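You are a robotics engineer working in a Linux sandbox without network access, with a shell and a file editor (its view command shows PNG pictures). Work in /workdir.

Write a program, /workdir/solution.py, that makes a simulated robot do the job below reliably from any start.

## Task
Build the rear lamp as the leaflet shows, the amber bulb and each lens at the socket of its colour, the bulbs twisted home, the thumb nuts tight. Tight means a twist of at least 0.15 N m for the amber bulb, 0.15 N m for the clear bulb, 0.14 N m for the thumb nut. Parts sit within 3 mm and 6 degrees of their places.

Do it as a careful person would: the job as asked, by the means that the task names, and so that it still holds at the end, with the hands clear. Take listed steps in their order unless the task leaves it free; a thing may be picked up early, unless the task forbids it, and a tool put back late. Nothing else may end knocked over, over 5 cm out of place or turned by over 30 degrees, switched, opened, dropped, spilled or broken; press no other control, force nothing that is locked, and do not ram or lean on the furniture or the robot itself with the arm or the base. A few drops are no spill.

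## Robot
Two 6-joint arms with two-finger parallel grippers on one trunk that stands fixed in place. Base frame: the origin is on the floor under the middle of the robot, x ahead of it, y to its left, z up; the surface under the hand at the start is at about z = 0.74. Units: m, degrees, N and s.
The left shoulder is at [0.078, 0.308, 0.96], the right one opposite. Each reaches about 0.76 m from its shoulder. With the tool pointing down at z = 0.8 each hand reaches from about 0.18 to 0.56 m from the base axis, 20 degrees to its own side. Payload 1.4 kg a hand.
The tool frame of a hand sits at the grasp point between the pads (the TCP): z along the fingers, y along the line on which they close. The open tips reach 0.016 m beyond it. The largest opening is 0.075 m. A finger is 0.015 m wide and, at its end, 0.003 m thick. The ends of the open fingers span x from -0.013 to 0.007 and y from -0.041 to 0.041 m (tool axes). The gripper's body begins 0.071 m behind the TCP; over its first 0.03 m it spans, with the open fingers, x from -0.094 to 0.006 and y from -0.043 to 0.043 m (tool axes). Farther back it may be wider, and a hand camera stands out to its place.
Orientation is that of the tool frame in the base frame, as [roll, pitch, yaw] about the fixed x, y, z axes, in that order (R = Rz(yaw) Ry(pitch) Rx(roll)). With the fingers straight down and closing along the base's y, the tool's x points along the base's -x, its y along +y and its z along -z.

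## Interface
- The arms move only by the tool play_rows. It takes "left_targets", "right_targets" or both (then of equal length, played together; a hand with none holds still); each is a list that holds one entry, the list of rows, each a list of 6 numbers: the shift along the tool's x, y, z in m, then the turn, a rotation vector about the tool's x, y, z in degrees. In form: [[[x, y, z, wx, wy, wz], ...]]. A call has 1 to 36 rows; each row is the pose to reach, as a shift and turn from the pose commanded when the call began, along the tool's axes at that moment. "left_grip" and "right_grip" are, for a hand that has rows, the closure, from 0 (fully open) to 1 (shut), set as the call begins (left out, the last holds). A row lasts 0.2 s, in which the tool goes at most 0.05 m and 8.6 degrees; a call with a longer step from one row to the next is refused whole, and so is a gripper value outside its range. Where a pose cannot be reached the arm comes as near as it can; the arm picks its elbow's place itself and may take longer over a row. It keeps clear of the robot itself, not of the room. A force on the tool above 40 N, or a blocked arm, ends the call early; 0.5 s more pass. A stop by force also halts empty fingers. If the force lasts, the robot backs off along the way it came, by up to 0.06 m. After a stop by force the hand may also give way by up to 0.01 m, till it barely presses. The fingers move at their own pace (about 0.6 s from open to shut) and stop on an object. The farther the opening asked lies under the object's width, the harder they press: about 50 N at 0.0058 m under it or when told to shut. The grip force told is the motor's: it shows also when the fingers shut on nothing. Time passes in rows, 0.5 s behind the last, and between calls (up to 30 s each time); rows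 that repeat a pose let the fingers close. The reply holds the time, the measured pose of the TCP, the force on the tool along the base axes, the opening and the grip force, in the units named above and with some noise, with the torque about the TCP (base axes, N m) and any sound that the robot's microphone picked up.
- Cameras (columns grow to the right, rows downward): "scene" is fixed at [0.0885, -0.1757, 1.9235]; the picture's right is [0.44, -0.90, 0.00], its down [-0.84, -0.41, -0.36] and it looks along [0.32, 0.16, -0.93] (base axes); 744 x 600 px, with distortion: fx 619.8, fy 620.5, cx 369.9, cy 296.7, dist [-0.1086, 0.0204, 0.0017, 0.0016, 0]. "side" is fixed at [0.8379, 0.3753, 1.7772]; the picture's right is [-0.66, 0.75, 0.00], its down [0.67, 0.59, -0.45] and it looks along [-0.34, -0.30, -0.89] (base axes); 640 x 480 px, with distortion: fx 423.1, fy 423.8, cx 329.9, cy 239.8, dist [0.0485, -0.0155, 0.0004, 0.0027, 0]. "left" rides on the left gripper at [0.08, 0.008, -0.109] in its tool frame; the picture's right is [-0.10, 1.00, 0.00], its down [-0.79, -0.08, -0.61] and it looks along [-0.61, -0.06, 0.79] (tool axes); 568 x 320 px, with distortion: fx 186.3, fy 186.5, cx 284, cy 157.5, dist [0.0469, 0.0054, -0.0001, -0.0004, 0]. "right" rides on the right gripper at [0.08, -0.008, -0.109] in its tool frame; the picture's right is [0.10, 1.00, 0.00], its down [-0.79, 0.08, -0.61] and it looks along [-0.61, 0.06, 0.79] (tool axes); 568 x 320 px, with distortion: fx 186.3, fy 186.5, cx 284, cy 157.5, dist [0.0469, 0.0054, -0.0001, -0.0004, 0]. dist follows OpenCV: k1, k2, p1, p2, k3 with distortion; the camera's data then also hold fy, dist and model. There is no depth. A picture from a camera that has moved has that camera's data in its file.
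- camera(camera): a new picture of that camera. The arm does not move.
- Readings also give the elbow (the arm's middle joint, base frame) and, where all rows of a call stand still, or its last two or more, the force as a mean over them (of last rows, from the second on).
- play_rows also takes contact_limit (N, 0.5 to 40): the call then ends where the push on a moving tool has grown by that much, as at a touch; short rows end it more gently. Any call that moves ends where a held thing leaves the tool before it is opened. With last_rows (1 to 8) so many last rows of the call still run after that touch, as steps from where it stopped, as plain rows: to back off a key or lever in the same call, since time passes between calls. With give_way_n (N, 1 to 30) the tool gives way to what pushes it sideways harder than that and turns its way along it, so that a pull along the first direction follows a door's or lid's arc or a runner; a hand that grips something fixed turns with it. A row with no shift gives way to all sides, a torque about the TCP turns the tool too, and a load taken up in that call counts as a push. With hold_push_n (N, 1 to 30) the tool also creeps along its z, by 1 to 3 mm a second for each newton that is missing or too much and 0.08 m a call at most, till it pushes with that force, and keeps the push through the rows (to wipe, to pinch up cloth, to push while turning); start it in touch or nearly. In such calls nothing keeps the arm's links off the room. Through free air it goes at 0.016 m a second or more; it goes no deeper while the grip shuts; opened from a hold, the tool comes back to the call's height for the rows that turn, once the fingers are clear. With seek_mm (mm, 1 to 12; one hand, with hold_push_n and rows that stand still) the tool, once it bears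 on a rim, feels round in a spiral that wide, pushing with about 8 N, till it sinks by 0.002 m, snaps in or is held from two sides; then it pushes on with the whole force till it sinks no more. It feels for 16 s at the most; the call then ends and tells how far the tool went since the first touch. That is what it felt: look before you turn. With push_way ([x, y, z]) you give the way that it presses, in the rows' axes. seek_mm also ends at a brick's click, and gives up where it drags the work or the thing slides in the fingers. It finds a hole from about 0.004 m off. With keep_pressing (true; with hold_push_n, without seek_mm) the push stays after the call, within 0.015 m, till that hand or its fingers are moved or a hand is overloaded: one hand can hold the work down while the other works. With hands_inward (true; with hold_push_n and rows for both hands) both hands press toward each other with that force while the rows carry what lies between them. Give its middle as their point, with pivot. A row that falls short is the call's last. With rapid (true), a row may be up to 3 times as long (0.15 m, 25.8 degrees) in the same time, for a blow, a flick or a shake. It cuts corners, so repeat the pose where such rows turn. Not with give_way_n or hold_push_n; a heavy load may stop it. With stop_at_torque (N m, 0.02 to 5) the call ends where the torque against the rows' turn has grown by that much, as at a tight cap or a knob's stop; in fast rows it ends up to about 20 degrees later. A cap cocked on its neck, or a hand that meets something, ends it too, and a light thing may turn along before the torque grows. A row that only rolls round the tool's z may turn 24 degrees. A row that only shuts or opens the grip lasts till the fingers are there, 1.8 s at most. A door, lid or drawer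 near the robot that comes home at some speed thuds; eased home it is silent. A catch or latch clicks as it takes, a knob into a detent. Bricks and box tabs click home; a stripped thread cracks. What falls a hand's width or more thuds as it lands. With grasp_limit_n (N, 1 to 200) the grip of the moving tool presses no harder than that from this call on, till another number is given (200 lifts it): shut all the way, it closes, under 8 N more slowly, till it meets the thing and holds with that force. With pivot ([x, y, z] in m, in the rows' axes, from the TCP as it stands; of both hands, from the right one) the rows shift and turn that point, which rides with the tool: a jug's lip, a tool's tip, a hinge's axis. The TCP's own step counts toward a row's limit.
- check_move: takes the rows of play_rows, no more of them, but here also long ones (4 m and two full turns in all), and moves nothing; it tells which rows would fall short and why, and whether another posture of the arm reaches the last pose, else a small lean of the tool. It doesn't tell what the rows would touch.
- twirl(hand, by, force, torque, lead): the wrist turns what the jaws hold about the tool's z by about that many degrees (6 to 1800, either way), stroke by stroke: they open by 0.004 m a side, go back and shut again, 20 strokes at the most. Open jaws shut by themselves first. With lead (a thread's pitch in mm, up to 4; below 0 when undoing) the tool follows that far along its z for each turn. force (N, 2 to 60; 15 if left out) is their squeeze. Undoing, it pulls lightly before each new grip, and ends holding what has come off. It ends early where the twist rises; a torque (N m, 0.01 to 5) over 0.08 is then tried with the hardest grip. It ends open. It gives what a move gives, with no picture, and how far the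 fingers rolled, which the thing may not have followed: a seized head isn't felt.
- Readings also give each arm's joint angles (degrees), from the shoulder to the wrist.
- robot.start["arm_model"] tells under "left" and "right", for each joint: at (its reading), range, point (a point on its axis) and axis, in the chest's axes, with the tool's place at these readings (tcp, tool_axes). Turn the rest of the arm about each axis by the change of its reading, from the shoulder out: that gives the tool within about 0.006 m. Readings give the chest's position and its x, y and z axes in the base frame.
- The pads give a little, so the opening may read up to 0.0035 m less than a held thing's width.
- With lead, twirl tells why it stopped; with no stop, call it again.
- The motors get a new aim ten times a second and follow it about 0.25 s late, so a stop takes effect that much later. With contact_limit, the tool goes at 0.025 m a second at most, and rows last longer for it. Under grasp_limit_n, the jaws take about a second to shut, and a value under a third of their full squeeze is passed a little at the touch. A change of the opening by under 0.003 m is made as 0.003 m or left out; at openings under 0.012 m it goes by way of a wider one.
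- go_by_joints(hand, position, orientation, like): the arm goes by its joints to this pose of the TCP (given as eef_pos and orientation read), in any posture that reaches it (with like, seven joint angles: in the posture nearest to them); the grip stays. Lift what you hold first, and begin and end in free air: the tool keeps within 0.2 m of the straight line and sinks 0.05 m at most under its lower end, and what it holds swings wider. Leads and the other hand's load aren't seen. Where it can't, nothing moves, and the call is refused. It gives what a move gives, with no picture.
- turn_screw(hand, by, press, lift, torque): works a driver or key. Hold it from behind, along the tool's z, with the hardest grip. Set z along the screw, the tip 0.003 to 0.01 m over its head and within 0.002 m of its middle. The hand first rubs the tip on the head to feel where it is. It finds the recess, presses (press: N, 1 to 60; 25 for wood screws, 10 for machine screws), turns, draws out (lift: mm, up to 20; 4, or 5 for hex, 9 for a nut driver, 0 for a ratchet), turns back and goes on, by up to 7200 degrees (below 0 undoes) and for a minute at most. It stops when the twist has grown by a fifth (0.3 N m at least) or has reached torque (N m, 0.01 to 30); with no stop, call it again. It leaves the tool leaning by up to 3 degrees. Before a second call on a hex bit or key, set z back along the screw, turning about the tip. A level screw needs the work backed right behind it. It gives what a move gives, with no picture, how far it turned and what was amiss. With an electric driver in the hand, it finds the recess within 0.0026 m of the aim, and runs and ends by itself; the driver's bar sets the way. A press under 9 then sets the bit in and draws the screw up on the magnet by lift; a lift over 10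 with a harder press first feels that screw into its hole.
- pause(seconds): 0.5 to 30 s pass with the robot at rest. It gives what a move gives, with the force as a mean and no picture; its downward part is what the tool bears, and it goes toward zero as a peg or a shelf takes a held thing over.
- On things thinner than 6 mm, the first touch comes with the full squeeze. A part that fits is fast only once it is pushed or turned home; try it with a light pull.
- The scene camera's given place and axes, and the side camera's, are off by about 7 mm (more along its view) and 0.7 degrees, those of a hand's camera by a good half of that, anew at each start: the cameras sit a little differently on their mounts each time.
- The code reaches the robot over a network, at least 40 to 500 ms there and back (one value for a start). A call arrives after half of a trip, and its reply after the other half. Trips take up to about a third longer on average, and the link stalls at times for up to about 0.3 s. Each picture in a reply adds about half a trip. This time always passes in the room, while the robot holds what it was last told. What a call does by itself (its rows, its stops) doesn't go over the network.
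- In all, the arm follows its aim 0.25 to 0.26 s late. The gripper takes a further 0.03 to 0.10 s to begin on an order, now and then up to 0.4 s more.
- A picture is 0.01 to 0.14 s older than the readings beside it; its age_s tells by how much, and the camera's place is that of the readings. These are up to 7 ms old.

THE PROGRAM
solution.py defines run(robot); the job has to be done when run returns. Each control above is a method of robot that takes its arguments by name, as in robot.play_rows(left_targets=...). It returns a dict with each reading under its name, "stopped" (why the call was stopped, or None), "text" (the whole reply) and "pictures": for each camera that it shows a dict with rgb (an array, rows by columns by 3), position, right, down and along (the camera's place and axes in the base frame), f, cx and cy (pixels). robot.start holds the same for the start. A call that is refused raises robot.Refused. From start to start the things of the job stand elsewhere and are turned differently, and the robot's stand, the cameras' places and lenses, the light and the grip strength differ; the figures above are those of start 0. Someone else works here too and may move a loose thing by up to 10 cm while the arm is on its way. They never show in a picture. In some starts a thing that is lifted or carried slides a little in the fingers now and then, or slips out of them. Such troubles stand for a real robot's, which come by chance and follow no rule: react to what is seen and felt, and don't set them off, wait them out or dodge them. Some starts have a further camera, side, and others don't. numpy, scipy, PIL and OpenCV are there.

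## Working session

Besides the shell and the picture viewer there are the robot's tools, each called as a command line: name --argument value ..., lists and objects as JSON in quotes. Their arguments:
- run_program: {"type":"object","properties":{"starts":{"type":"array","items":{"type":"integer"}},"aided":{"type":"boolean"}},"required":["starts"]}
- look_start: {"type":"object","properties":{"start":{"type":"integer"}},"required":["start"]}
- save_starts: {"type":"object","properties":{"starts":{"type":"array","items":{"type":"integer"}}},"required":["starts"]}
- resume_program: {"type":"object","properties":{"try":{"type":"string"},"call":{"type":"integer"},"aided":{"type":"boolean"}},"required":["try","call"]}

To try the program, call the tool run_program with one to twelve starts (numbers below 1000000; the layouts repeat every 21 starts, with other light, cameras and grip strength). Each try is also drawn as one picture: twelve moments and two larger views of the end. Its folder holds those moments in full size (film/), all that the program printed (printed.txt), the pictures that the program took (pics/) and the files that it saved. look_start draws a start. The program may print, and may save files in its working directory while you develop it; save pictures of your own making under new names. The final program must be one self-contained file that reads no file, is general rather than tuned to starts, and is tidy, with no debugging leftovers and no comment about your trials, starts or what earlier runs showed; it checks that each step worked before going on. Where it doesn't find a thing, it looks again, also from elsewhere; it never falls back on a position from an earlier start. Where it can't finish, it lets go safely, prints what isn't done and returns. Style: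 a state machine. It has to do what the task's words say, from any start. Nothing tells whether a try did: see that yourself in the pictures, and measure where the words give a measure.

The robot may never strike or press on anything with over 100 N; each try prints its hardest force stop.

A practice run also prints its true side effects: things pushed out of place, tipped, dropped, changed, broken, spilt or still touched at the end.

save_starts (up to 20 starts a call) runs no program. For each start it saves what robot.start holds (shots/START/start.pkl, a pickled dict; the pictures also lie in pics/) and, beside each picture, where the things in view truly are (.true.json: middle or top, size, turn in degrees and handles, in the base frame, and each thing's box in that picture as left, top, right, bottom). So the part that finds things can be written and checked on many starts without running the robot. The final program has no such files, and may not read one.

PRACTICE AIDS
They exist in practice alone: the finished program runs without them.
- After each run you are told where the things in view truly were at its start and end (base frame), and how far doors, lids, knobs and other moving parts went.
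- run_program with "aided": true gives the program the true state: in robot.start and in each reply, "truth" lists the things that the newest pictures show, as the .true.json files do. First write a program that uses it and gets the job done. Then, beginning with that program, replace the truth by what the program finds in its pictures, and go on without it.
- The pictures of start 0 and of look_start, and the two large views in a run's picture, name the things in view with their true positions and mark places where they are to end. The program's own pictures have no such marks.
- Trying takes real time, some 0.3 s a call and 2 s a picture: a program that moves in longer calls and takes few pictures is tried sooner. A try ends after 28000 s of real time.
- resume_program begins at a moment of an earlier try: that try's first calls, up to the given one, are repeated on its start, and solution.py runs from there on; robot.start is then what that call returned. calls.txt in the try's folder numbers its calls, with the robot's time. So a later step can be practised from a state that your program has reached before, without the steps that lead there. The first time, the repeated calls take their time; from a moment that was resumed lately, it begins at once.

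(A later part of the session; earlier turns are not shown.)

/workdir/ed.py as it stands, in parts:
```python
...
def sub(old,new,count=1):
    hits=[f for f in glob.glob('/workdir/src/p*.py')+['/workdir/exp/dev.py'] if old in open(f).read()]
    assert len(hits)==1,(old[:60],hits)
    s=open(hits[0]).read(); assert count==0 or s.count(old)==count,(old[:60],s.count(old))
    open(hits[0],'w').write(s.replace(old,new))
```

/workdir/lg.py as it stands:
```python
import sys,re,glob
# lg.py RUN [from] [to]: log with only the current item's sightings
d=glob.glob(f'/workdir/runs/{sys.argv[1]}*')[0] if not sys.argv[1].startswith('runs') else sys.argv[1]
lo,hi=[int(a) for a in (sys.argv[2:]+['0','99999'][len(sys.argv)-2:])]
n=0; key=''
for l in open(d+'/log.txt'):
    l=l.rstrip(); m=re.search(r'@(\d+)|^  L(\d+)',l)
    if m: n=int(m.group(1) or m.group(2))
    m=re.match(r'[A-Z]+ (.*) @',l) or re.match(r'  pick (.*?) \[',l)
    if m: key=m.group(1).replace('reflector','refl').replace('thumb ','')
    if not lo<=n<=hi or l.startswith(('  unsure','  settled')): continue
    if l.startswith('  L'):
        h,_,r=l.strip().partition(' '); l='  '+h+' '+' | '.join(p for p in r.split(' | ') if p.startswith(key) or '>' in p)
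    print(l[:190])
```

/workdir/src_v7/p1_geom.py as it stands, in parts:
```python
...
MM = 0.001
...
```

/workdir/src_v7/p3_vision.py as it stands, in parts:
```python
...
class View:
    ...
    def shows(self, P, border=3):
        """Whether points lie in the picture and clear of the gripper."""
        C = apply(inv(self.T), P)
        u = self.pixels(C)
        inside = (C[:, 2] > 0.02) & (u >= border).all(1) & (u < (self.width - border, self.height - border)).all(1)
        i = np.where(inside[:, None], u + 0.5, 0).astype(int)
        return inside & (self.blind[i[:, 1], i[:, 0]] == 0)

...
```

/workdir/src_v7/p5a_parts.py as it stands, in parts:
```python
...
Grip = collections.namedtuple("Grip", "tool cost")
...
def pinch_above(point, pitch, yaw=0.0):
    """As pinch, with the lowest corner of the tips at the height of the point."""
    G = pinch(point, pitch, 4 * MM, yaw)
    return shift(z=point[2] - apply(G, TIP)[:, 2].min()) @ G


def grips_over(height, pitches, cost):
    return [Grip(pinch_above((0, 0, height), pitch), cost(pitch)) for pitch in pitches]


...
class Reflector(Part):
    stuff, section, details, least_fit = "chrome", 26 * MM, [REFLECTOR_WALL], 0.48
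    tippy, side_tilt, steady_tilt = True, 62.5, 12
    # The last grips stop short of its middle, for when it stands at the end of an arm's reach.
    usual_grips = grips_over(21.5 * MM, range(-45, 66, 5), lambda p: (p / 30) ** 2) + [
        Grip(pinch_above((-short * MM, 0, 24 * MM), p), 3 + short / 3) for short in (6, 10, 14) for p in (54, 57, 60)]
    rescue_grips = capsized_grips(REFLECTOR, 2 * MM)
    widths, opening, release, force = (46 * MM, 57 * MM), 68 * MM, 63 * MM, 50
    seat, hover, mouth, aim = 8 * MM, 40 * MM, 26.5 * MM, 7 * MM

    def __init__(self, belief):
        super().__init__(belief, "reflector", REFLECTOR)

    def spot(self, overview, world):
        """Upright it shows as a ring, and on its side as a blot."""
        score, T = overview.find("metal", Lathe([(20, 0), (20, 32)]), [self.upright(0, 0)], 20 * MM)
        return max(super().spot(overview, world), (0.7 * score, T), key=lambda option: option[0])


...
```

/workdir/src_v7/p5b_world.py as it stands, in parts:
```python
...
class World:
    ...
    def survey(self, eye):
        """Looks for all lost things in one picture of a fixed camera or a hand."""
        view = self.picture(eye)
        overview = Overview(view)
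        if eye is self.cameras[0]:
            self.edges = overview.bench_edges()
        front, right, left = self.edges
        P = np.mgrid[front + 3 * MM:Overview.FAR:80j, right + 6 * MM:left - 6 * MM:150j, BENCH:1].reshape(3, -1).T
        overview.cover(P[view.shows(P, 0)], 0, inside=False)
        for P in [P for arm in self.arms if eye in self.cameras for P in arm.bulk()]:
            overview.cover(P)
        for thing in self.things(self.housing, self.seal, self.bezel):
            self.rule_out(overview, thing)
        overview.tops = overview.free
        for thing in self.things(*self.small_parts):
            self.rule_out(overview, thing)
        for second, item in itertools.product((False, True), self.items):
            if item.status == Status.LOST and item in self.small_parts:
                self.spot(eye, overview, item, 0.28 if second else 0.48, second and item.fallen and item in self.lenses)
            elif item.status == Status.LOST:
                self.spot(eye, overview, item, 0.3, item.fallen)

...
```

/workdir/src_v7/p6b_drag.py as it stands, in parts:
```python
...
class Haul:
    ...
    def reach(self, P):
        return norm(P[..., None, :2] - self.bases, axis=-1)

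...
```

```bash
cd /workdir; cat src/p6a_plan.py; cat t38.py
```

```text
# ---------------------------------------------------------------- planning the hands' work

RAISE = rad([0, -10, 0, 10, 0, 0])
FOLDED = rad([0, 5, 95, 80, 0, 0])
UNSTRETCHED = rad([0, 0, 12, 0, 0, 0])
HOPELESS = 18
# The corner of the robot's own deck, and balls about the hand (place in the tool frame, radius) that must clear it.
DECK = np.array([0.154, 0.45, 0.852])
HAND_BALLS = np.array([(-44, 0, -166, 65), (-44, 0, -120, 70), (-44, 50, -85, 60), (-44, -50, -85, 60),
                       (85, 0, -118, 48), (0, 40, 0, 46), (0, -40, 0, 46)]) * MM

# How a part gets from one pose to another: the spin leaves it alike, and the grip is laid on that.
Transfer = collections.namedtuple("Transfer", "cost arm grip spin opening goal")


def posture_cost(arm, T, spare=rad(4)):
    """Grows as the posture for a tool pose, true or as read, nears the end of a joint or the deck; infinite beyond."""
    q, true = arm.reading_for(T), inverse(arm.hand, T)
    room = np.minimum(np.minimum(q, true) - JOINT_LOW - UNSTRETCHED, JOINT_HIGH - np.maximum(q, true))
    cost = (np.maximum(1 - room / rad(20), 0) ** 2).sum(-1) * 2.5 + 0.05 * q[..., 5] ** 2
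    balls = np.swapaxes(T[..., :3, :3] @ HAND_BALLS[:, :3].T + T[..., :3, 3:], -1, -2)
    balls[..., 1] = np.abs(balls[..., 1])
    deck = (norm(np.maximum(balls - DECK, 0), axis=-1) - HAND_BALLS[:, 3]).min(-1)
    return np.where((room.min(-1) > spare) & (deck > -0.01), cost + 4 * ramp(deck, 0.025, -0.01), np.inf)


def sight_slope(arm, T):
    """The upward part of the way from a hand's camera to its fingertips; a flat view tells little of distances."""
    return T[..., 2, :3] @ -unit(arm.mount[:3, 3])


def outward(arm, T):
    return unit((T[..., :3, 3] - ARM_BASE[arm.hand]) * (1, 1, 0))


def clumsiness(arm, T):
    """A cost on tool poses that are bad for fine work: with a flat view, or with no reach to spare."""
    farther = T.copy()
    farther[..., :3, 3] += 0.015 * outward(arm, T)
    return 7 * ramp(sight_slope(arm, T), -0.42, -0.12) + 5 * np.isinf(posture_cost(arm, farther, 0))


class Floor:
    """A map of how far each point of the bench lies from the given sets of points."""
    STEP, CORNER, SIZE = 4 * MM, np.array([0.0, -0.9]), (275, 450)

    def __init__(self, clouds):
        empty = np.ones(self.SIZE, np.uint8)
        for P in clouds:
            cv2.fillConvexPoly(empty, cv2.convexHull(self.cells(P)[:, ::-1].astype(np.int32)), 0)
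        self.distance = cv2.distanceTransform(empty, cv2.DIST_L2, 5) * self.STEP

    def cells(self, P):
        return np.clip(np.round((P[..., :2] - self.CORNER) / self.STEP).astype(int), 0, np.array(self.SIZE) - 1)

    def room(self, P):
        i = self.cells(P)
        return self.distance[i[..., 0], i[..., 1]]


class Holds:
    """The least cost of each arm and grip on a part at one pose. Crowding is added only where it comes to matter."""

    def __init__(self, planner, part, T, at_seat=False):
        self.planner, self.T, self.spin = planner, T, {}
        self.opening = part.release if at_seat or planner.lenient else part.opening
        self.poses = T @ part.spins @ np.array([grip.tool for grip in part.grips])[:, None]
        self.strain = np.array([planner.strain(arm, self.poses) + planner.shyness(arm, self.poses)
                                + (clumsiness(arm, self.poses) if at_seat else 0) for arm in planner.world.arms])
        self.cost = self.strain.min(-1)

    def work_out(self, hold):
        if hold not in self.spin:
            self.cost[hold], self.spin[hold] = self.planner.roomiest(self.poses[hold[1]], self.strain[hold], self.opening)


class Planner:
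    """Finds grips and ways that the arms can reach, and that keep clear of all things but the ignored ones.
    Plans keep a margin, which a lenient planner uses up when a part sits in the fingers otherwise than planned."""

    def __init__(self, world, *ignore, lenient=False):
        self.world, self.things, self.lenient = world, world.things(*ignore), lenient
        self.slack, self.spare = (3 * MM, 0.0) if lenient else (0.0, rad(4))
        self.solids = [(shape, inv(A), apply(A, shape.centre), apply(A, shape.cloud)[:, 2].max())
                       for thing in self.things for shape, A in thing.placed()]

    def clearance(self, P, enough=0.02):
        least = min(enough, P[:, 2].min() - BENCH)
        middle = P.mean(0)
        extent = norm(P - middle, axis=1).max()
        for shape, to_shape, centre, top in self.solids:
            if norm(centre - middle) < extent + shape.radius + least:
                near = P[P[:, 2] < top + least]
                if len(near):
                    least = min(least, shape.distance(apply(to_shape, near)).min())
        return least

    def crowding(self, T, opening):
        """Grows as the gripper at T nears things; infinite if it would touch."""
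        cloud = gripper_cloud(round(opening / MM))
        ends = cloud[:, 2] > -0.02
        tips = self.clearance(apply(T, cloud[ends]))
        rest = self.clearance(apply(T, cloud[~ends])) if tips + self.slack > 0.5 * MM else 0
        return np.exp(-tips / (3 * MM)) * 3 + np.exp(-rest / (6 * MM)) * 6 if rest + self.slack > 5 * MM else np.inf

    def strain(self, arm, poses):
        """The cost of coming straight down to each of the tool's poses; a flat view of the fingertips adds to it."""
        cost = np.maximum(*(posture_cost(arm, shift(z=z) @ poses, self.spare) for z in (0, 0.05)))
        cost = cost + 4 * ramp(sight_slope(arm, poses), -0.15, 0.2)
        return np.where(poses[..., 2, 2] < -0.3, cost, np.inf)

    def shyness(self, arm, poses):
        """A cost on poses like those in which this arm has met with trouble."""
        return sum(3 * np.exp(-(norm(poses[..., :3, 3] - T[:3, 3], axis=-1) / 0.08) ** 2
                              - (norm(poses[..., :3, :3] - T[:3, :3], axis=(-2, -1)) / 0.5) ** 2)
                   for unlucky, T in self.world.mishaps if unlucky is arm)

    def roomiest(self, poses, strain, opening):
        """The least sum of strain and crowding among the tool's poses, and its index."""
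        best = (np.inf, 0)
        for i in np.argsort(strain):
            if strain[i] >= min(best[0], HOPELESS):
                break
            best = min(best, (strain[i] + self.crowding(poses[i], opening), i))
        return best

    def cheapest(self, arm, poses, opening):
        return self.roomiest(poses, self.strain(arm, poses) + self.shyness(arm, poses), opening)

    def join(self, part, start, goal, limit):
        """The cheapest way to carry a part between two sets of holds in one grip, or None."""
        while True:
            costs = start.cost + goal.cost + [grip.cost for grip in part.grips]
            hold = np.unravel_index(costs.argmin(), costs.shape)
            if costs[hold] >= limit:
                return None
            if hold in start.spin and hold in goal.spin:
                arm, grip, spin = self.world.arms[hold[0]], part.grips[hold[1]], part.spins[start.spin[hold]]
                return Transfer(costs[hold], arm, grip, spin, start.opening, goal.T)
            (goal if hold in start.spin else start).work_out(hold)

    def transfer(self, part, goal, limit=HOPELESS):
        return self.join(part, Holds(self, part, part.T), Holds(self, part, goal, at_seat=True), limit)

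    def free_spots(self, part, keep_out=()):
        """Places where a part may be put down, each with its cost, handy and roomy ones first."""
        front, right, left = self.world.edges
        P = np.stack(np.meshgrid(np.arange(front + 0.05, 0.66, 0.01), np.arange(right + 0.06, left - 0.06, 0.01)), -1)
        P = P.reshape(-1, 2)
        room = Floor([t.cloud() for t in self.things] + list(keep_out)).room(P) - part.shape.radius
        reach = np.min([norm(P - base[:2], axis=1) for base in ARM_BASE.values()], 0)
        cost = np.where(room > 8 * MM, 5 * np.exp(-room / (15 * MM)), np.inf) + 2 * ramp(P[:, 0] - front, 0.09, 0.04)
        rank, found = cost + 20 * np.maximum(reach - 0.44, 0), []
        while rank.min() < np.inf and len(found) < 30:
            i = rank.argmin()
            found.append((cost[i], P[i]))
            rank[norm(P - P[i], axis=1) < 0.055] = np.inf
        return found

    def relay(self, part, goal=None, keep_out=(), onward=HOPELESS):
        """The cheapest way to put a part down at a free spot from which it can go on to the goal, or else be righted,
        for less than the cost onward; or None."""
        start, end = Holds(self, part, part.T), goal is not None and Holds(self, part, goal, at_seat=True)
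        if not self.join(part, start, start, 2 * HOPELESS) or end and not self.join(part, end, end, 2 * onward):
            return None
        best, limit = None, 2 * HOPELESS
        for cost, (x, y) in self.free_spots(part, keep_out):
            for T in part.set_downs(x, y):
                between, left = Holds(self, part, T), limit - cost - 3 * norm(part.middle()[:2] - (x, y))
                first = self.join(part, start, between, min(left, HOPELESS))
                second = first and self.join(part, between, end or Holds(self, part, part.righted(T)),
                                             min(left - first.cost, onward))
                if second:
                    best, limit = first, limit - left + first.cost + second.cost
        return best

    def viewpoint(self, point, distance, turn=0.0, arms=None):
        """An arm and a tool pose from which its camera has a good view of a point."""
        options = []
        for arm in arms or self.world.arms:
            towards = heading(point - ARM_BASE[arm.hand])
            for lean, more, share in itertools.product((0, 15, 30, 45), (0, 0.04, 0.1, 0.2), (1, 0.5)):
                T = pose(pointing_down(towards + turn * share, rad(lean), towards), point) @ shift(z=-distance - more)
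                options.append((posture_cost(arm, T) + (lean / 35) ** 2 + 40 * more + (1 - share)
                                + 3 * norm(point - ARM_BASE[arm.hand]), arm, T))
        for cost, arm, T in sorted(options, key=lambda option: option[0]):
            if cost < np.inf and self.clearance(apply(T, gripper_cloud(75)), 0.03) >= min(0.03, distance / 4):
                return arm, T
        raise Trouble("there is no good view")

    def stroke(self, part, axis):
        """An arm, a pitch and the yaws between which it can best turn a part about an upright axis."""
        best = (0, None)
        for pitch, arm in itertools.product((0, 8, 15, 25), self.world.arms):
            yaws = heading(axis[:3, 3] - ARM_BASE[arm.hand]) + rad(np.arange(110, -111, -10))
            poses = np.array([axis @ part.turn_grip(pitch, yaw) for yaw in yaws])
            strain = self.strain(arm, poses)
            able = [s < 1.5 and self.crowding(T, part.turn_opening) < 3 for s, T in zip(strain, poses)]
            for works, run in itertools.groupby(range(len(yaws)), able.__getitem__):
                run = list(run)
                merit = (len(run) - 2) / (1 + pitch / 15) / (1 + strain[run].mean()) if works else 0
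                if merit > best[0]:
                    best = merit, (arm, pitch, yaws[run[0]], yaws[run[-1]])
        return best[1]

    def route(self, arm, goal):
        """Postures that lead to the readings goal over all things."""
        cloud = gripper_cloud(round(arm.width / MM))
        if arm.held:
            cloud = np.vstack([cloud, apply(inv(arm.T), arm.held.cloud())])

        def room(q):
            return self.clearance(apply(arm.tool_at(q), cloud), 0.025)

        wanted, tried = min(room(arm.q), room(goal)) - 3 * MM, []
        for k in (0, 0.5, 1, 1.5, 2.2, 3):
            stops = [np.clip(q + k * RAISE, JOINT_LOW, JOINT_HIGH) for q in (arm.q, goal)] * (k > 0)
            stops = [arm.q] + stops + [goal]
            rooms = [room(a + t * (b - a)) - (wanted if norm(b - a) < 0.5 else max(wanted, 0.02 * np.sin(np.pi * t)))
                     for a, b in itertools.pairwise(stops) for t in np.linspace(0, 1, int(norm(b - a) / 0.07) + 2)]
            tried.append((min(rooms), stops[1:]))
            if min(rooms) >= 0:
                break
        return max(tried, key=lambda way: way[0])[1]


from ckl import *
J,w=ckd('runs/070_start20',119)
p=[r for r in w.reflectors if r.status<3][0]; T0=p.T.copy(); goal=p.at_release(w.housing,w.seats(p)[0])
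for dx in (-20,-10,0,10,20):
    p.put(shift(dx*MM)@T0,spread(1,1,1,1))
    for lenient in (False,True):
        pl=Planner(w,p,lenient=lenient)
        for name,r in (('direct',pl.transfer(p,goal)),('relay',pl.relay(p,goal))):
            print(dx,lenient,name,r and (round(r.cost,1),r.arm.hand,round(deg(np.arccos(-r.grip.tool[2,2]))),round(r.grip.cost,1),r.goal[:3,3]*1e3))
```

```bash
cd /workdir; cat > e_2.py <<'EOF'
from ed import sub
sub("view.shows(P, 0)","view.shows(P, 1)")
sub('''    # The last grips stop short of its middle, for when it stands at the end of an arm's reach.
    usual_grips = grips_over(21.5 * MM, range(-45, 66, 5), lambda p: (p / 30) ** 2) + [
        Grip(pinch_above((-short * MM, 0, 24 * MM), p), 3 + short / 3) for short in (6, 10, 14) for p in (54, 57, 60)]
''','''    # The last grips are higher and flatter, for when it stands at the end of an arm's reach.
    usual_grips = (grips_over(21.5 * MM, range(-45, 61, 5), lambda p: (p / 30) ** 2)
                   + grips_over(25 * MM, range(59, 64), lambda p: 4.5))
''')
EOF
python3 e_2.py; python3 build.py exp/dev.py; python3 t38.py; cat src/p7_hands.py
```

```text
2858 lines
-20 False direct None
-20 False relay (np.float64(11.5), 'right', 59, 4.5, array([582., -74., 740.]))
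-20 True direct None
-20 True relay (np.float64(9.9), 'right', 55, 3.4, array([ 572., -284.,  740.]))
-10 False direct None
-10 False relay (np.float64(12.5), 'right', 59, 4.5, array([582., -74., 740.]))
-10 True direct None
-10 True relay (np.float64(12.5), 'right', 59, 4.5, array([582., -74., 740.]))
0 False direct None
0 False relay (np.float64(17.7), 'right', 62, 4.5, array([582., -74., 740.]))
0 True direct None
0 True relay (np.float64(15.9), 'right', 61, 4.5, array([582., -74., 740.]))
10 False direct None
10 False relay None
10 True direct None
10 True relay None
20 False direct None
20 False relay None
20 True direct None
20 True relay None
# ---------------------------------------------------------------- what the hands do

PARKED_SWING = rad(90)
PADS = np.array([0, 0, 10 * MM])
SWING = np.sin(np.arange(1, 16) * np.pi / 5)
CROSS = np.vstack([np.outer(SWING, axis) for axis in np.eye(3)[:2]])
TIGHT, SNUG, RUBBING = 0.27, 0.19, 0.08


class Hands:
    """The skills. One arm at a time is out over the bench; the other waits at the side."""

    def __init__(self, world):
        self.world, self.arm = world, None

    def park(self, arm=None):
        arm, self.arm = arm or self.arm, None
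        if arm:
            way = Planner(self.world, arm.held).route(arm, np.r_[arm.q[0], FOLDED[1:]])
            arm.travel(way + [np.r_[SIDE[arm.hand] * PARKED_SWING, FOLDED[1:]]], 0.22)

    def go(self, arm, T, opening=None):
        goal = arm.reading_for(T)
        if np.isnan(goal).any():
            raise Trouble(f"the {arm.hand} arm cannot reach that far")
        if arm is not self.arm:
            self.park()
            self.arm = arm
            arm.travel([np.r_[np.clip(goal[0], -rad(45), rad(45)), FOLDED[1:]]], 0.22)
        if opening is not None and abs(arm.width - opening) > 2 * MM:
            arm.open(opening)
        arm.travel(Planner(self.world, arm.held).route(arm, goal), 0.12 if arm.held else 0.2)

    def rise(self, height=0.05):
        arm = self.arm
        if np.isnan(arm.reading_for(shift(z=height) @ arm.T)).any():
            arm.travel([arm.q + RAISE * height / 0.08], 0.06)
        else:
            arm.glide(shift(z=height) @ arm.T, free=False)

    def view(self, point, distance, turn=0.0, arms=None):
        """Brings a camera, with open fingers, to where it sees a point well."""
        self.go(*Planner(self.world).viewpoint(point, distance, turn, arms), OPENING)

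    def expect(self, item):
        """Looks at a thing that has to be in view, if need be also from higher up, and gives the picture."""
        for _ in range(2):
            item.loosen(spread(0.4, 0.02, 0.02, 0.15))
            view = self.world.look(self.arm, item)
            if self.world.identify(self.arm, view, item):
                return view
            self.rise()
        item.status = Status.SPOTTED
        raise Trouble(f"the {item.name} is not where it was")

    def see_held(self, view):
        """Fits the held part to a picture, where it was gripped or, if it has slid in the fingers, near there."""
        arm, part = self.arm, self.arm.held
        carry = lever(part.T[:3, 3] - apply(arm.T, PADS)) @ part.axes()
        slide = carry @ np.diag(np.r_[np.array([3, 0.3, 3]) * MM, rad([1, 4, 1]) * part.swivel] ** 2) @ carry.T
        part.loosen(slide / 40)
        self.world.observe(arm, view, part, [Stance(part.T, slide, 0.15)], sure=0.6)

    def still_holds(self):
        """Squeezes again, and tells whether the part is still there."""
        arm = self.arm
        part, arm.held = arm.held, None
        arm.shut(part.force)
        if arm.width > arm.held_width / 2:
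            arm.held = part
        else:
            self.world.note_fall(part)
        return arm.held is not None

    # Carrying

    def pick_up(self, part, way):
        """Tells whether the part is held; it is left alone if it turns out to lie otherwise than planned for."""
        arm = way.arm

        def tool(height=0.0):
            return shift(z=height) @ part.T @ way.spin @ way.grip.tool

        planned, part.fumbles = tool(), part.fumbles + 1
        if part.fumbles > 4:
            self.world.dismiss(part)
            raise Trouble(f"the {part.name} cannot be gripped where it seems to be")
        self.go(arm, tool(0.05), way.opening)
        for height in (0.022, 0.0):
            self.expect(part)
            change = gap(planned, tool())
            if norm(change[:3]) > 8 * MM or norm(change[3:]) > rad(10):
                self.rise(0.03)
                return False
            arm.glide(tool(height), 0.04, free=height > 0)
        part.status = Status.SPOTTED
        arm.settle(tool(), 2 * MM, 2.5 * MM)
        if gap(tool(), arm.T)[2] > 6 * MM:
            raise Trouble(f"the fingers did not get down to the {part.name}")
        if apply(tool(), TIP)[:, 2].min() < BENCH + 1.5 * MM:
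            arm.sink(tool(-3 * MM)[2, 3])
        arm.shut(part.force)
        if not part.widths[0] < arm.width < part.widths[1]:
            part.fallen = True
            raise Trouble(f"the grip on the {part.name} is {arm.width / MM:.0f} mm wide")
        local = inv(arm.T) @ part.T @ way.spin
        local[1, 3] -= apply(local, way.grip.tool[:3, 3])[1]
        carry = lever(arm.T[:3, :3] @ (local[:3, 3] - PADS))
        part.put(arm.T @ local, carry @ part.in_hand @ carry.T, arm)
        part.status, part.nudges, part.fumbles, part.missed_at, part.pressed = Status.KNOWN, 0, 0, (), False
        arm.held, arm.held_width = part, arm.width
        self.rise()
        self.see_held(self.world.picture(arm))
        return True

    def end_spin(self, goal, lenient=True):
        """The spin in which the held part can best be brought to a pose; unless lenient, only with ease."""
        arm, part = self.arm, self.arm.held
        planner = Planner(self.world, part, lenient=lenient)
        cost, i = planner.cheapest(arm, goal @ part.spins @ inv(part.local), part.release)
        return part.spins[i] if cost < (np.inf if lenient else 4) else None

    def let_go(self, T, cov, parent=None):
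        part = self.arm.held
        part.put(T, cov, parent)
        self.arm.open(part.release if parent else part.opening)
        self.rise()

    def set_down(self, goal):
        arm, part, spin = self.arm, self.arm.held, self.end_spin(goal)
        if spin is None:
            raise Trouble(f"there is no way to put the {part.name} down")
        self.go(arm, shift(z=0.04) @ goal @ spin @ inv(part.local))
        self.see_held(self.world.look(arm))
        arm.glide(shift(z=-2 * MM) @ goal @ spin @ inv(part.local), 0.04, free=False)
        if isinstance(part, Lens) and abs(goal[2, 2]) < 0.7:
            self.fold_down(part)
            goal = part.upright(0, 0)
        part.status = Status.SPOTTED
        self.let_go(shift(*gap(goal @ spin, part.T)[:2]) @ goal, spread(2.5, 0.3, 0.3, 3))
        if not self.world.identify(arm, self.world.look(arm, part), part):
            part.fallen = True

    def fold_down(self, lens):
        """A lens that is held on edge by its flange swivels upright in a light grip, as that edge drags on the bench."""
        arm = self.arm
        arm.shut(12)
        back = -unit(lens.T[:3, 2] * (1, 1, 0))
        arm.glide(shift(z=-4 * MM) @ arm.T, 0.03, free=False)
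        arm.glide(moved(arm.T, np.r_[(45 * back - 20 * UP) * MM, 0.4 * np.cross(UP, arm.T[:3, 2])]), 0.03, free=False)

    def put_aside(self):
        """Puts the held part down: a plate on its rest, any other at a free spot clear of the housing, at a pinch
        just as it hangs."""
        part, housing, as_held = self.arm.held, self.world.housing, []
        if isinstance(part, Plate):
            goals = [self.world.rests[part].T @ shift(0, y * MM, part.raised) for y in (0, 20, -20)]
        else:
            around = apply(housing.T, box((-200, 200), (-90, 90), (0, 0)))
            spots = Planner(self.world, part).free_spots(part, [around])
            spots.sort(key=lambda spot: spot[0] + 5 * norm(spot[1] - part.middle()[:2]))
            goals = [T for _, (x, y) in spots for T in part.set_downs(x, y)]
            as_held = [part.resting(part.T[:3, :3], x, y) for _, (x, y) in spots]
        options = (T for lenient in (False, True) for T in goals + as_held * lenient
                   if self.end_spin(T, lenient) is not None)
        self.set_down(next(options, goals[0]))

    def slide(self, T, offsets):
        """Slides the tool through those offsets from a pose that it can reach."""
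        path = self.arm.reading_for(np.array([shift(*offset) for offset in offsets]) @ T)
        self.arm.follow([self.arm.q] + [q for q in path if not np.isnan(q).any()], free=False)

    def stir(self, T, radius):
        """Slides the tool from a pose out to a circle, round it, and back."""
        a = np.linspace(0, 3 * np.pi, 16)[1:]
        r = radius * np.minimum(np.minimum(a, 3 * np.pi - a) / (np.pi / 2), 1)
        self.slide(T, zip(r * np.cos(a), r * np.sin(a)))

    def fit(self, offsets):
        """Lowers the held part into its seat, and lets go. The offsets to try are steps along and across the way
        in which its place is least sure."""
        arm, part, housing = self.arm, self.arm.held, self.world.housing
        spin = self.end_spin(part.at_release(housing))
        if spin is None:
            raise Trouble(f"there is no way to bring the {part.name} to its seat")

        def tool(height):
            return shift(*beyond) @ part.over_seat(housing, height) @ spin @ inv(part.local)

        beyond = np.zeros(3)
        self.go(arm, tool(part.hover + 0.035))
        self.see_held(self.expect(housing))
        enter = {Reflector: self.hook_in, Nut: self.thread_on}.get(type(part), self.feel_in)
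        for step in offsets:
            arm.glide(tool(part.hover), 0.04)
            view = self.world.look(arm, housing)
            self.world.observe(arm, view, housing)
            self.see_held(view)
            housing.loosen(spread(0.7, 0.02, 0.02, 0.3))
            beyond = np.r_[self.world.unsure_ways(part, housing) @ step, 0]
            beyond *= part.catch * (1 + 0.8 * ramp(sight_slope(arm, arm.T), -0.6, -0.3))
            if enter(part, tool):
                if part.aim < part.mouth - 10 * MM:
                    arm.glide(shift(z=tool(part.aim)[2, 3] - arm.T[2, 3]) @ arm.T, 0.03, free=False)
                part.status, part.turned = Status.SEATED, 0.0
                return self.let_go(part.over_seat(housing, part.seat), part.in_seat, housing)
            self.rise(part.hover - part.mouth + 8 * MM)
        raise Trouble(f"the {part.name} does not go in")

    def feel_in(self, part, tool):
        """Sinks the hovering part a little past the mouth of its seat, and stirs it there while it is caught."""
        arm = self.arm
        arm.settle(tool(part.hover), 0.9 * MM)
        for probe in map(tool, part.probes):
            arm.sink(probe[2, 3])
            # An arm that bears on something creeps outward.
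            centre = shift(*outward(arm, probe) * -1.5 * MM + UP * MM) @ probe
            for radius in (3 * MM, 5 * MM):
                if gap(probe, arm.T)[2] > 3.5 * MM:
                    self.stir(centre, radius)
            if gap(probe, arm.T)[2] > 4 * MM:
                return False
        return True

    def thread_on(self, nut, tool):
        """A nut sinks too little on its stud to feel that. It is stirred lightly on the stud's tip, until it is
        held there from all sides."""
        arm, probe = self.arm, tool(nut.aim)
        arm.settle(tool(nut.hover), 0.9 * MM)
        arm.sink(probe[2, 3])
        centre = shift(*outward(arm, probe) * -1.5 * MM + UP * (gap(probe, arm.T)[2] - 2 * MM)) @ probe
        for radius in (5 * MM, 8 * MM):
            self.stir(centre, radius)
            if all(self.leeway(axis) < 3.7 * MM for axis in (1, 0)):
                return -2 * MM < gap(probe, arm.T)[2] < 9 * MM
        return False

    def leeway(self, axis):
        """How far the tool follows, when it is drawn to and fro along one of its axes, pressing lightly down."""
        arm, ends = self.arm, []
        centre, way = shift(z=-2 * MM) @ arm.T, unit(arm.T[:3, axis] * (1, 1, 0))
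        for sign in (1, -1):
            self.slide(centre, np.outer((0, 3, 6, 8, 8), way * sign * MM))
            ends.append(arm.T[:3, 3] @ way)
        return ends[0] - ends[1]

    def hook_in(self, part, tool):
        """A reflector fits its socket closely: it is set down tilted and a little short, wiggled outward with
        hardly any pressure until the low edge of its hole meets the socket, and then set straight."""
        arm, mouth = self.arm, (tool(part.mouth) @ part.local)[:3, 3]
        out = outward(arm, tool(part.mouth))
        side = np.cross(out, UP)

        def tilted(tilt, beyond, over, aside=0):
            turn = pose(rot(side * rad(tilt)), mouth + (out * beyond + UP * over + side * aside) * MM)
            return turn @ pose(p=-mouth) @ tool(part.mouth)

        tilt = next((t for t in (9, 6, 3) if posture_cost(arm, tilted(t, 7, 0), 0) < np.inf), 0)
        arm.glide(tilted(tilt, -3, 7), 0.03)
        arm.settle(tilted(tilt, -3, 7), 1.2 * MM)
        arm.follow([arm.reading_for(tilted(tilt, -3, over)) for over in (5, 2, -1, -3, -4)], free=False)
        level, t = (part.T[2, 3] - mouth[2]) / MM + 0.3, np.linspace(0, 1, 21)
        path = zip(10 * ramp(t, 0, 0.67) - 3, level - 5.3 * ramp(t, 0.4, 1), 4 * np.sin(4 * np.pi * t))
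        arm.follow([arm.reading_for(tilted(tilt, *point)) for point in path], free=False)
        if part.T[2, 3] > mouth[2] - 1.5 * MM:
            return False
        arm.glide(tilted(0, 0, -10), 0.025, free=False)
        return part.T[2, 3] < mouth[2] - 4 * MM

    def rub_in(self, part, hanging):
        """Presses a part that may hang as given into its seat. Tells whether it was down at all its points."""
        points = sorted(part.presses, key=lambda point: -apply(hanging, point)[2])
        return all([self.press(part, point, apply(hanging, point) - apply(part.T, point)) for point in points[:1]]
                   + [self.press(part, point, np.zeros(3)) for point in points[1:]])

    def press(self, part, point, off):
        """Sets the shut fingertips on a point that is off as given, and rubs it to and fro across its place,
        where it can drop in. Tells whether it is down."""
        poses = np.array([pinch_above(apply(part.T, point), pitch, yaw)
                          for pitch in (0, 15, 30) for yaw in rad(np.arange(0, 360, 15))])
        planner = Planner(self.world, part, lenient=True)
        ways = [(*planner.cheapest(arm, shift(z=2 * MM) @ poses, 0), arm) for arm in self.world.arms]
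        cost, i, arm = min(ways, key=lambda way: way[0] + (way[2] is not self.arm))
        if cost == np.inf:
            return True
        self.go(arm, shift(*off + UP * 0.035) @ poses[i], 0)
        self.world.look(arm)
        arm.glide(shift(*off[:2], -2 * MM) @ poses[i], 0.03, free=False)
        way = heading(-off if norm(off[:2]) > 3 * MM else self.world.housing.T[:3, 1])
        centre = shift(*outward(arm, poses[i]) * -3 * MM) @ poses[i]
        height = gap(poses[i], arm.T)[2]
        for turn in rad([0, 45, 90]):
            if height > 2 * MM or turn == 0 and isinstance(part, Plate):
                self.slide(centre, part.rub * CROSS @ rot_z(way + turn).T + UP * (height - 5.5 * MM))
                arm.glide(shift(z=-2 * MM) @ centre, 0.03, free=False)
                height = gap(poses[i], arm.T)[2]
        self.rise()
        return height < 3.5 * MM

    # Turning

    def turn_home(self, part, arm, pitch, first, last):
        """Turns a bulb or a nut clockwise, stroke by stroke, until it is tight."""
        housing = self.world.housing

        def tool(yaw):
            return pose(p=part.over_seat(housing, 0)[:3, 3]) @ part.turn_grip(pitch, yaw)

        def swing(start, end, free):
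            count = int(np.ceil(abs(end - start) / rad(7.5)))
            arm.follow([arm.reading_for(tool(yaw)) for yaw in np.linspace(start, end, count + 1)[1:]], free)

        first = min(first, (first + last) / 2 + rad(part.most_turn) / 4)
        self.go(arm, shift(z=0.05) @ tool(first), part.turn_opening)
        self.expect(housing)
        arm.glide(tool(first), 0.04)
        for stroke in itertools.takewhile(lambda _: part.turned <= part.most_turn, itertools.count()):
            if stroke % 3 == 0:
                self.world.observe(arm, self.world.look(arm, housing), housing)
            yaw, torque, snug = first - rad(7), 0.0, 0
            swing(first, yaw, True)
            if gap(tool(yaw), arm.T)[2] > 3 * MM:
                arm.sink(tool(yaw)[2, 3] + MM)
            idle = arm.moment[2]
            arm.shut(50)
            if not part.widths[0] < arm.width < part.widths[1]:
                self.world.doubt(part, 2)
                raise Trouble(f"the grip on the seated {part.name} is {arm.width / MM:.0f} mm wide")
            while yaw > last and torque < TIGHT and snug < 4:
                step = 4 if torque > RUBBING else np.clip(part.easy_turn - part.turned, 14, 75)
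                step = min(rad(step), yaw - last + 1e-6)
                swing(yaw, yaw - step, False)
                yaw, part.turned, torque = yaw - step, part.turned + deg(step), arm.moment[2] - idle
                snug = snug + 1 if torque > SNUG else 0
            arm.open(part.turn_opening)
            housing.loosen(spread(1, 0.02, 0.02, 0.4 if torque < RUBBING else 3))
            if torque >= TIGHT or snug >= 4:
                self.world.tick_off(part)
                return self.rise()
            swing(yaw, first, True)
        self.world.doubt(part, 4)
        raise Trouble(f"the {part.name} does not get tight")

    # Hauling

    def draw_near(self, plate):
        """Hooks the shut fingertips into a hole of a plate that lies too far to be gripped, and draws it nearer."""
        planner = Planner(self.world, plate, lenient=True)

        def tool(arm, x, pitch):
            hole = plate.T @ shift(x, 0, -5 * MM)
            return pinch_above(hole[:3, 3] - outward(arm, hole) * 8 * MM, pitch, heading(outward(arm, hole)))

        ways = list(itertools.product(self.world.arms, SOCKETS, range(0, 61, 3)))
        costs = [planner.cheapest(way[0], tool(*way)[None], 0)[0] + 4 * (way[1] != 0) for way in ways]
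        if min(costs) == np.inf:
            raise Trouble(f"the {plate.name} lies out of reach")
        arm, *_ = way = ways[np.argmin(costs)]
        self.go(arm, shift(z=0.04) @ tool(*way), 0)
        self.expect(plate)
        plate.status, back = Status.SPOTTED, plate.T[:3, 1] * -np.sign(plate.T[:3, 1] @ outward(arm, plate.T))
        arm.glide(tool(*way), 0.04, free=False)
        for offset in (50 * back - 4 * UP, 40 * back):
            arm.glide(shift(*offset * MM) @ tool(*way), 0.03, free=False)
        plate.put(shift(*back * 20 * MM) @ plate.T, spread(10, 0.3, 0.2, 6))
        self.rise()
        self.view(plate.middle(), 0.14, arms=[arm])
        self.expect(plate)
        self.world.rests[plate].lay_under(plate)

    def pull(self, stud, pull):
        """Pinches a stud and draws the housing along the bench by it."""
        world, housing = self.world, self.world.housing
        planner = Planner(world, housing)
        height = 44 * MM if world.bezel.parent is housing else 36 * MM
        steps = [shift(*pull * t) for t in np.linspace(0, 1, 5)]

        def tool(pitch, yaw):
            return pinch_above(apply(housing.T, (stud, 0, height)), pitch, yaw)

        options = []
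        for arm, pitch, turn in itertools.product(world.arms, range(0, 56, 5), rad([0, -30, 30])):
            yaw = heading(apply(housing.T, (stud, 0, 0)) + np.r_[pull / 2, 0] - ARM_BASE[arm.hand]) + turn
            poses = np.array(steps) @ tool(pitch, yaw)
            cost = planner.strain(arm, poses).max() + (pitch / 35) ** 2 + abs(turn)
            options.append((cost + max(planner.crowding(T, 0.02) for T in poses) if cost < 9 else np.inf, arm, pitch, yaw))
        cost, arm, pitch, yaw = min(options, key=lambda option: option[0])
        if cost == np.inf:
            raise Trouble("no hand can pull the housing")
        before = housing.T
        self.go(arm, shift(z=0.05) @ tool(pitch, yaw), 36 * MM)
        self.expect(housing)
        if norm(gap(before, housing.T)[:2]) > 0.01:
            return
        arm.glide(tool(pitch, yaw), 0.04, free=False)
        arm.shut(20)
        if not 2 * MM < arm.width < 22 * MM:
            raise Trouble("the fingers missed the stud")
        start, held = tool(pitch, yaw), arm.T
        housing.status = Status.SPOTTED
        try:
            arm.glide(steps[-1] @ start, 0.05, free=False)
            short = pull - gap(held, arm.T)[:2]
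            if 6 * MM < norm(short) < 0.03:
                arm.glide(shift(*short) @ steps[-1] @ start, 0.04, free=False)
        finally:
            housing.put(on_bench(*trailed(place_of(housing.T), stud, gap(held, arm.T)[:2])), spread(6, 0.3, 0.1, 4))
        arm.open(30 * MM)
        self.rise()
```

```bash
cd /workdir; cat exp/y.py; ls runs/077_start35/ck_* | sed 's/.*ck_//;s/.pkl//' | sort -n | tr '\n' ' '; echo; python3 lg.py runs/077_start35 150 260 | cut -c1-220; cat tr.sh
```

```text
def variant(self,part,tool,v):
    arm, mouth = self.arm, (tool(part.mouth) @ part.local)[:3, 3]
    out = outward(arm, tool(part.mouth)); side=np.cross(out,UP)
    def tilted(tilt, beyond, over, aside=0):
        turn = pose(rot(side * rad(tilt)), mouth + (out * beyond + UP * over+side*aside) * MM)
        return turn @ pose(p=-mouth) @ tool(part.mouth)
    def state(): d=(part.T[:3,3]-mouth)*1e3; return np.array([d@out,d@side,d[2]])
    tilt=9
    arm.glide(tilted(tilt, -3, 7), 0.03)
    arm.settle(tilted(tilt, -3, 7), 1.2 * MM)
    arm.follow([arm.reading_for(tilted(tilt, -3, over)) for over in (5,2,-1,-3,-4)], free=False); s=[state()]
    h=s[0][2]; t=np.linspace(0,1,21)
    if v=='D': path=[(-3+9*min(a*1.5,1),h+1-6*max(a-.5,0)*2,0) for a in t]
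    if v=='E': path=[(-3+9*min(a*1.5,1),h-1+2.5*np.cos(5*np.pi*a)-2*a,0) for a in t]
    if v=='F': path=[(-3+10*min(a*1.5,1),h-5*max(a-.4,0)/.6,4*np.sin(4*np.pi*a)) for a in t]
    arm.follow([arm.reading_for(tilted(tilt, *point)) for point in path], free=False); s.append(state())
    if part.T[2, 3] < mouth[2] - 1.5 * MM:
        arm.glide(tilted(0, 0, -10), 0.025, free=False); s.append(state())
    return part.T[2, 3] < mouth[2] - 4 * MM,s
def experiment(self,part,tool):
    arm,w=self.arm,self.world; housing=w.housing
    for off in [(0,0),(0,2),(0,-2),(2,0),(-2,0),(-1.5,1.5),(1.5,-1.5)]:
      for v in 'DEF':
        out=outward(arm,tool(0)); o=shift(*(out*off[0]+np.cross(out,UP)*off[1])*MM)
        arm.glide(o@tool(part.hover),0.04); view=w.look(arm,housing); w.observe(arm,view,housing); self.see_held(view); housing.loosen(spread(1.5,.02,.02,.7))
        r,s=variant(self,part,lambda h:o@tool(h),v)
        say('EXP',off,v,r,*s)
        arm.glide(shift(z=tool(part.hover+0.008)[2,3]-arm.T[2,3])@arm.T,0.04,free=False)
    raise SystemExit
def run(robot):
    J,state=load(robot,CK); Hands.hook_in=experiment
    try: drive(J,state)
    except SystemExit: flush()
CK='/workdir/runs/074_start34/ck_121.pkl'
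0 6 28 31 33 37 39 41 43 45 49 51 53 55 57 74 82 99 110 115 129 132 144 156 159 169 181 184 199 201 206 220 222 232 
CHECK reflector @156 t355
  seated 0.92 d1.3 [-0.1  0.7 -0.3] t1
  astray 0.92 d2.1 [ 0.6  1.2 -1. ] t1
  L159 refl 0.92~0.92/188e[-1,3,0]
FETCH reflector @159 t359
  pick reflector [530.7 338.4 764. ] left cost 2.0 lean 15 pitch 15 -> [422.  -54.  751.2]
  L162 refl 0.75~0.77/249e[0,2,0]
  L164 refl 0.72~0.78/256e[0,2,0]
  shut 52.2 45.8 z48
  L169 refl 0.81/200e[0,2,0]t1/1
FIT reflector @169 t385
  L171 refl 0.75/198e[-1,3,1]t1/1
  L173 refl 0.66/198e[0,3,0]t1/0
  release reflector off [0.6 0.5 0.5] tilt 0.5 F [-0.2 -0.5  1.5]
CHECK reflector @181 t411
  seated 0.88 d1.3 [-0.1  0.7 -0.5] t1
  astray 0.90 d2.6 [ 0.9  1.5 -1.5] t1
  L184 refl 0.88~0.90/191e[0,3,0]
FETCH reflector @184 t414
  pick reflector [699.4 -12.8 755.9] right cost 10.7 lean 57 pitch 57 -> [ 554. -174.  740.]
  L190 refl 0.56~0.57/196e[-1,2,0]
  L192 refl? 0.34>0.49/99e[-1,2,0]
  L194 refl 0.49~0.50/205e[-2,3,0]
  shut 0.0 21.6 z39
  ** fetch: the grip on the reflector is 0 mm wide
RECOVER reflector @199 t458
SURVEY reflector @201 t461
INSPECT reflector @201 t461
  L206 refl 0.55>0.68/137e[-5,3,0]
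FETCH reflector @206 t468
  pick reflector [717.   -8.8 756. ] left cost 17.1 lean 60 pitch 60 -> [ 554. -114.  740.]
  L213 refl 0.62~0.50/194e[-2,4,0]
  L215 refl 0.71~0.67/115e[-2,4,0]
  shut 0.0 30.2 z40
  ** fetch: the grip on the reflector is 0 mm wide
RECOVER reflector @220 t508
SURVEY reflector @222 t512
INSPECT reflector @222 t512
  L228 refl? 0.17>0.49/104e[-41,30,0]
  L230 refl? 0.25>0.37/122e[-41,30,0]
  L232 refl? 0.20>0.41/75e[-41,30,0]
SURVEY reflector @232 t543
  survey scene [ 334. -602.  586.] leaflet  | reflector block  | bulb block  | reflector LOST
Traceback (most recent call last):
  File "solution.py", line 2851, in drive
    state=J.step(state); flush()
  File "solution.py", line 2471, in step
    return getattr(self, state.name.lower())()
           ~~~~~~~~~~~~~~~~~~~~~~~~~~~~~~~~~^^
  File "solution.py", line 2519, in survey
    w.survey(camera)
    ~~~~~~~~^^^^^^^^
  File "solution.py", line 2773, in g
    r=f(self,*a,**k)
  File "solution.py", line 1563, in survey
    overview.cover(P[view.shows(P, 0)], 0, inside=False)
                     ~~~~~~~~~~^^^^^^
  File "solution.py", line 426, in shows
    return inside & (self.blind[i[:, 1], i[:, 0]] == 0)
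                     ~~~~~~~~~~^^^^^^^^^^^^^^^^^^
IndexError: index 480 is out of bounds for axis 0 with size 480

END SURVEY calls 235 t 553.1 real 514 cpu 112 setbacks 2
for d in runs/$1_*; do echo $d; grep -E "^  \*\*|^END|!!|Traceback" $d/log.txt | cut -c1-150 | awk '{k=$0; gsub(/[0-9]+/,"",k); if(k==p){n++} else {if(n)print "     x"n+1; n=0; print}; p=k} END{if(n)print "    x"n+1}'; done
```

```bash
cd /workdir; grep -n -B3 -A3 '\*\*' runs/077_start48/log.txt | cut -c1-230 | head -90
```

```text
140-FIT clear bulb @263 t544
141-  L266 bezel 0.79/148e[0,-11,0] | red lens 0.86/141e[2,-10,1] | housing? 0.20~0.07/380e[6,-14,0]
142-  L268 red lens 0.85/109e[2,-10,1] | housing? 0.08>0.33/186e[6,-14,0]
143:  ** fit: the housing is not where it was
144-RECOVER clear bulb @269 t560
145-  shut 23.7 26.7 z217
146-  L271 clear bulb 0.58~0.69/63e[3,-8,3]t5/1
147-FIT clear bulb @271 t561
148-  L273 red lens 0.82/141e[2,-10,1] | housing? 0.20~0.09/384e[6,-14,0]
149-  L275 red lens 0.80/110e[2,-10,1] | housing? 0.19~0.13/294e[6,-14,0]
150:  ** fit: the housing is not where it was
151-RECOVER clear bulb @276 t568
152-  shut 23.7 26.5 z219
153-  L278 clear bulb 0.67/63e[2,-9,3]t4/1
--
283-  shut 58.3 21.2 z29
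284-  L518 amber lens 0.90/104e[1,-10,2]t0/4
285-FIT amber lens @518 t1003
286:  ** fit: there is no way to bring the amber lens to its seat
287-RECOVER amber lens @518 t1003
288-  shut 58.3 21.2 z77
289-  L521 bezel 0.83/104e[0,-11,-1] | nut 1.00/56e[1,-9,0] | amber lens 0.93/104e[0,-10,2]t1/4
290-FIT amber lens @521 t1006
291:  ** fit: there is no way to bring the amber lens to its seat
292-RECOVER amber lens @521 t1006
293-  shut 58.3 20.7 z126
294-  L524 bezel 0.82/113e[0,-11,-1] | nut 1.00/21e[1,-9,0] | amber lens 0.91/102e[1,-10,2]t1/4
--
304-  shut 58.1 21.9 z29
305-  L541 amber lens 0.92/105e[-1,-10,1]t0/3
306-FIT amber lens @541 t1030
307:  ** fit: there is no way to bring the amber lens to its seat
308-RECOVER amber lens @541 t1030
309-  shut 58.1 21.5 z77
310-  L544 bezel 0.88/278e[0,-10,-1] | amber lens 0.92/105e[0,-10,1]t0/3
311-FIT amber lens @544 t1033
312:  ** fit: there is no way to bring the amber lens to its seat
313-RECOVER amber lens @544 t1033
314-  shut 58.0 21.7 z125
315-  L547 bezel 0.85/315e[0,-10,-1] | amber lens 0.88/105e[0,-9,0]t0/4
--
363-  pick thumb nut [487.1 468.3 747. ] left cost 1.3 lean 0 pitch 0 -> [322.2 -14.4 791.5]
364-  L633 nut? 0.00~0.00/37e[87,736,0]
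365-  L635 nut? 0.00~0.00/30e[87,736,0]
366:  ** fetch: the thumb nut is not where it was
367-RECOVER thumb nut @636 t1198
368-SURVEY thumb nut @637 t1199
369-INSPECT thumb nut @637 t1199
--
436-  leeway 0 0.6 inH [-139.8    3.7   45.7]
437-  release thumb nut off [-1.8  3.7 -2.3] tilt 1.6 F [-11.2  -7.7   4.3]
438-TURN thumb nut @830 t1543
439:  ** turn: no hand can turn the thumb nut
440-RECOVER thumb nut @830 t1543
441-SURVEY thumb nut @832 t1546
442-INSPECT housing @832 t1546
--
478-  shut 18.5 44.8 z64
479-  torque 4 12 9 7 8 17 18 19 18 25 22 24 26 34 w 17.9 turned 2132
480-FINISH thumb nut @973 t1802
481:  ** The lamp is built.
482-END END calls 974 t 1807.3 real 1761 cpu 154 setbacks 8
```

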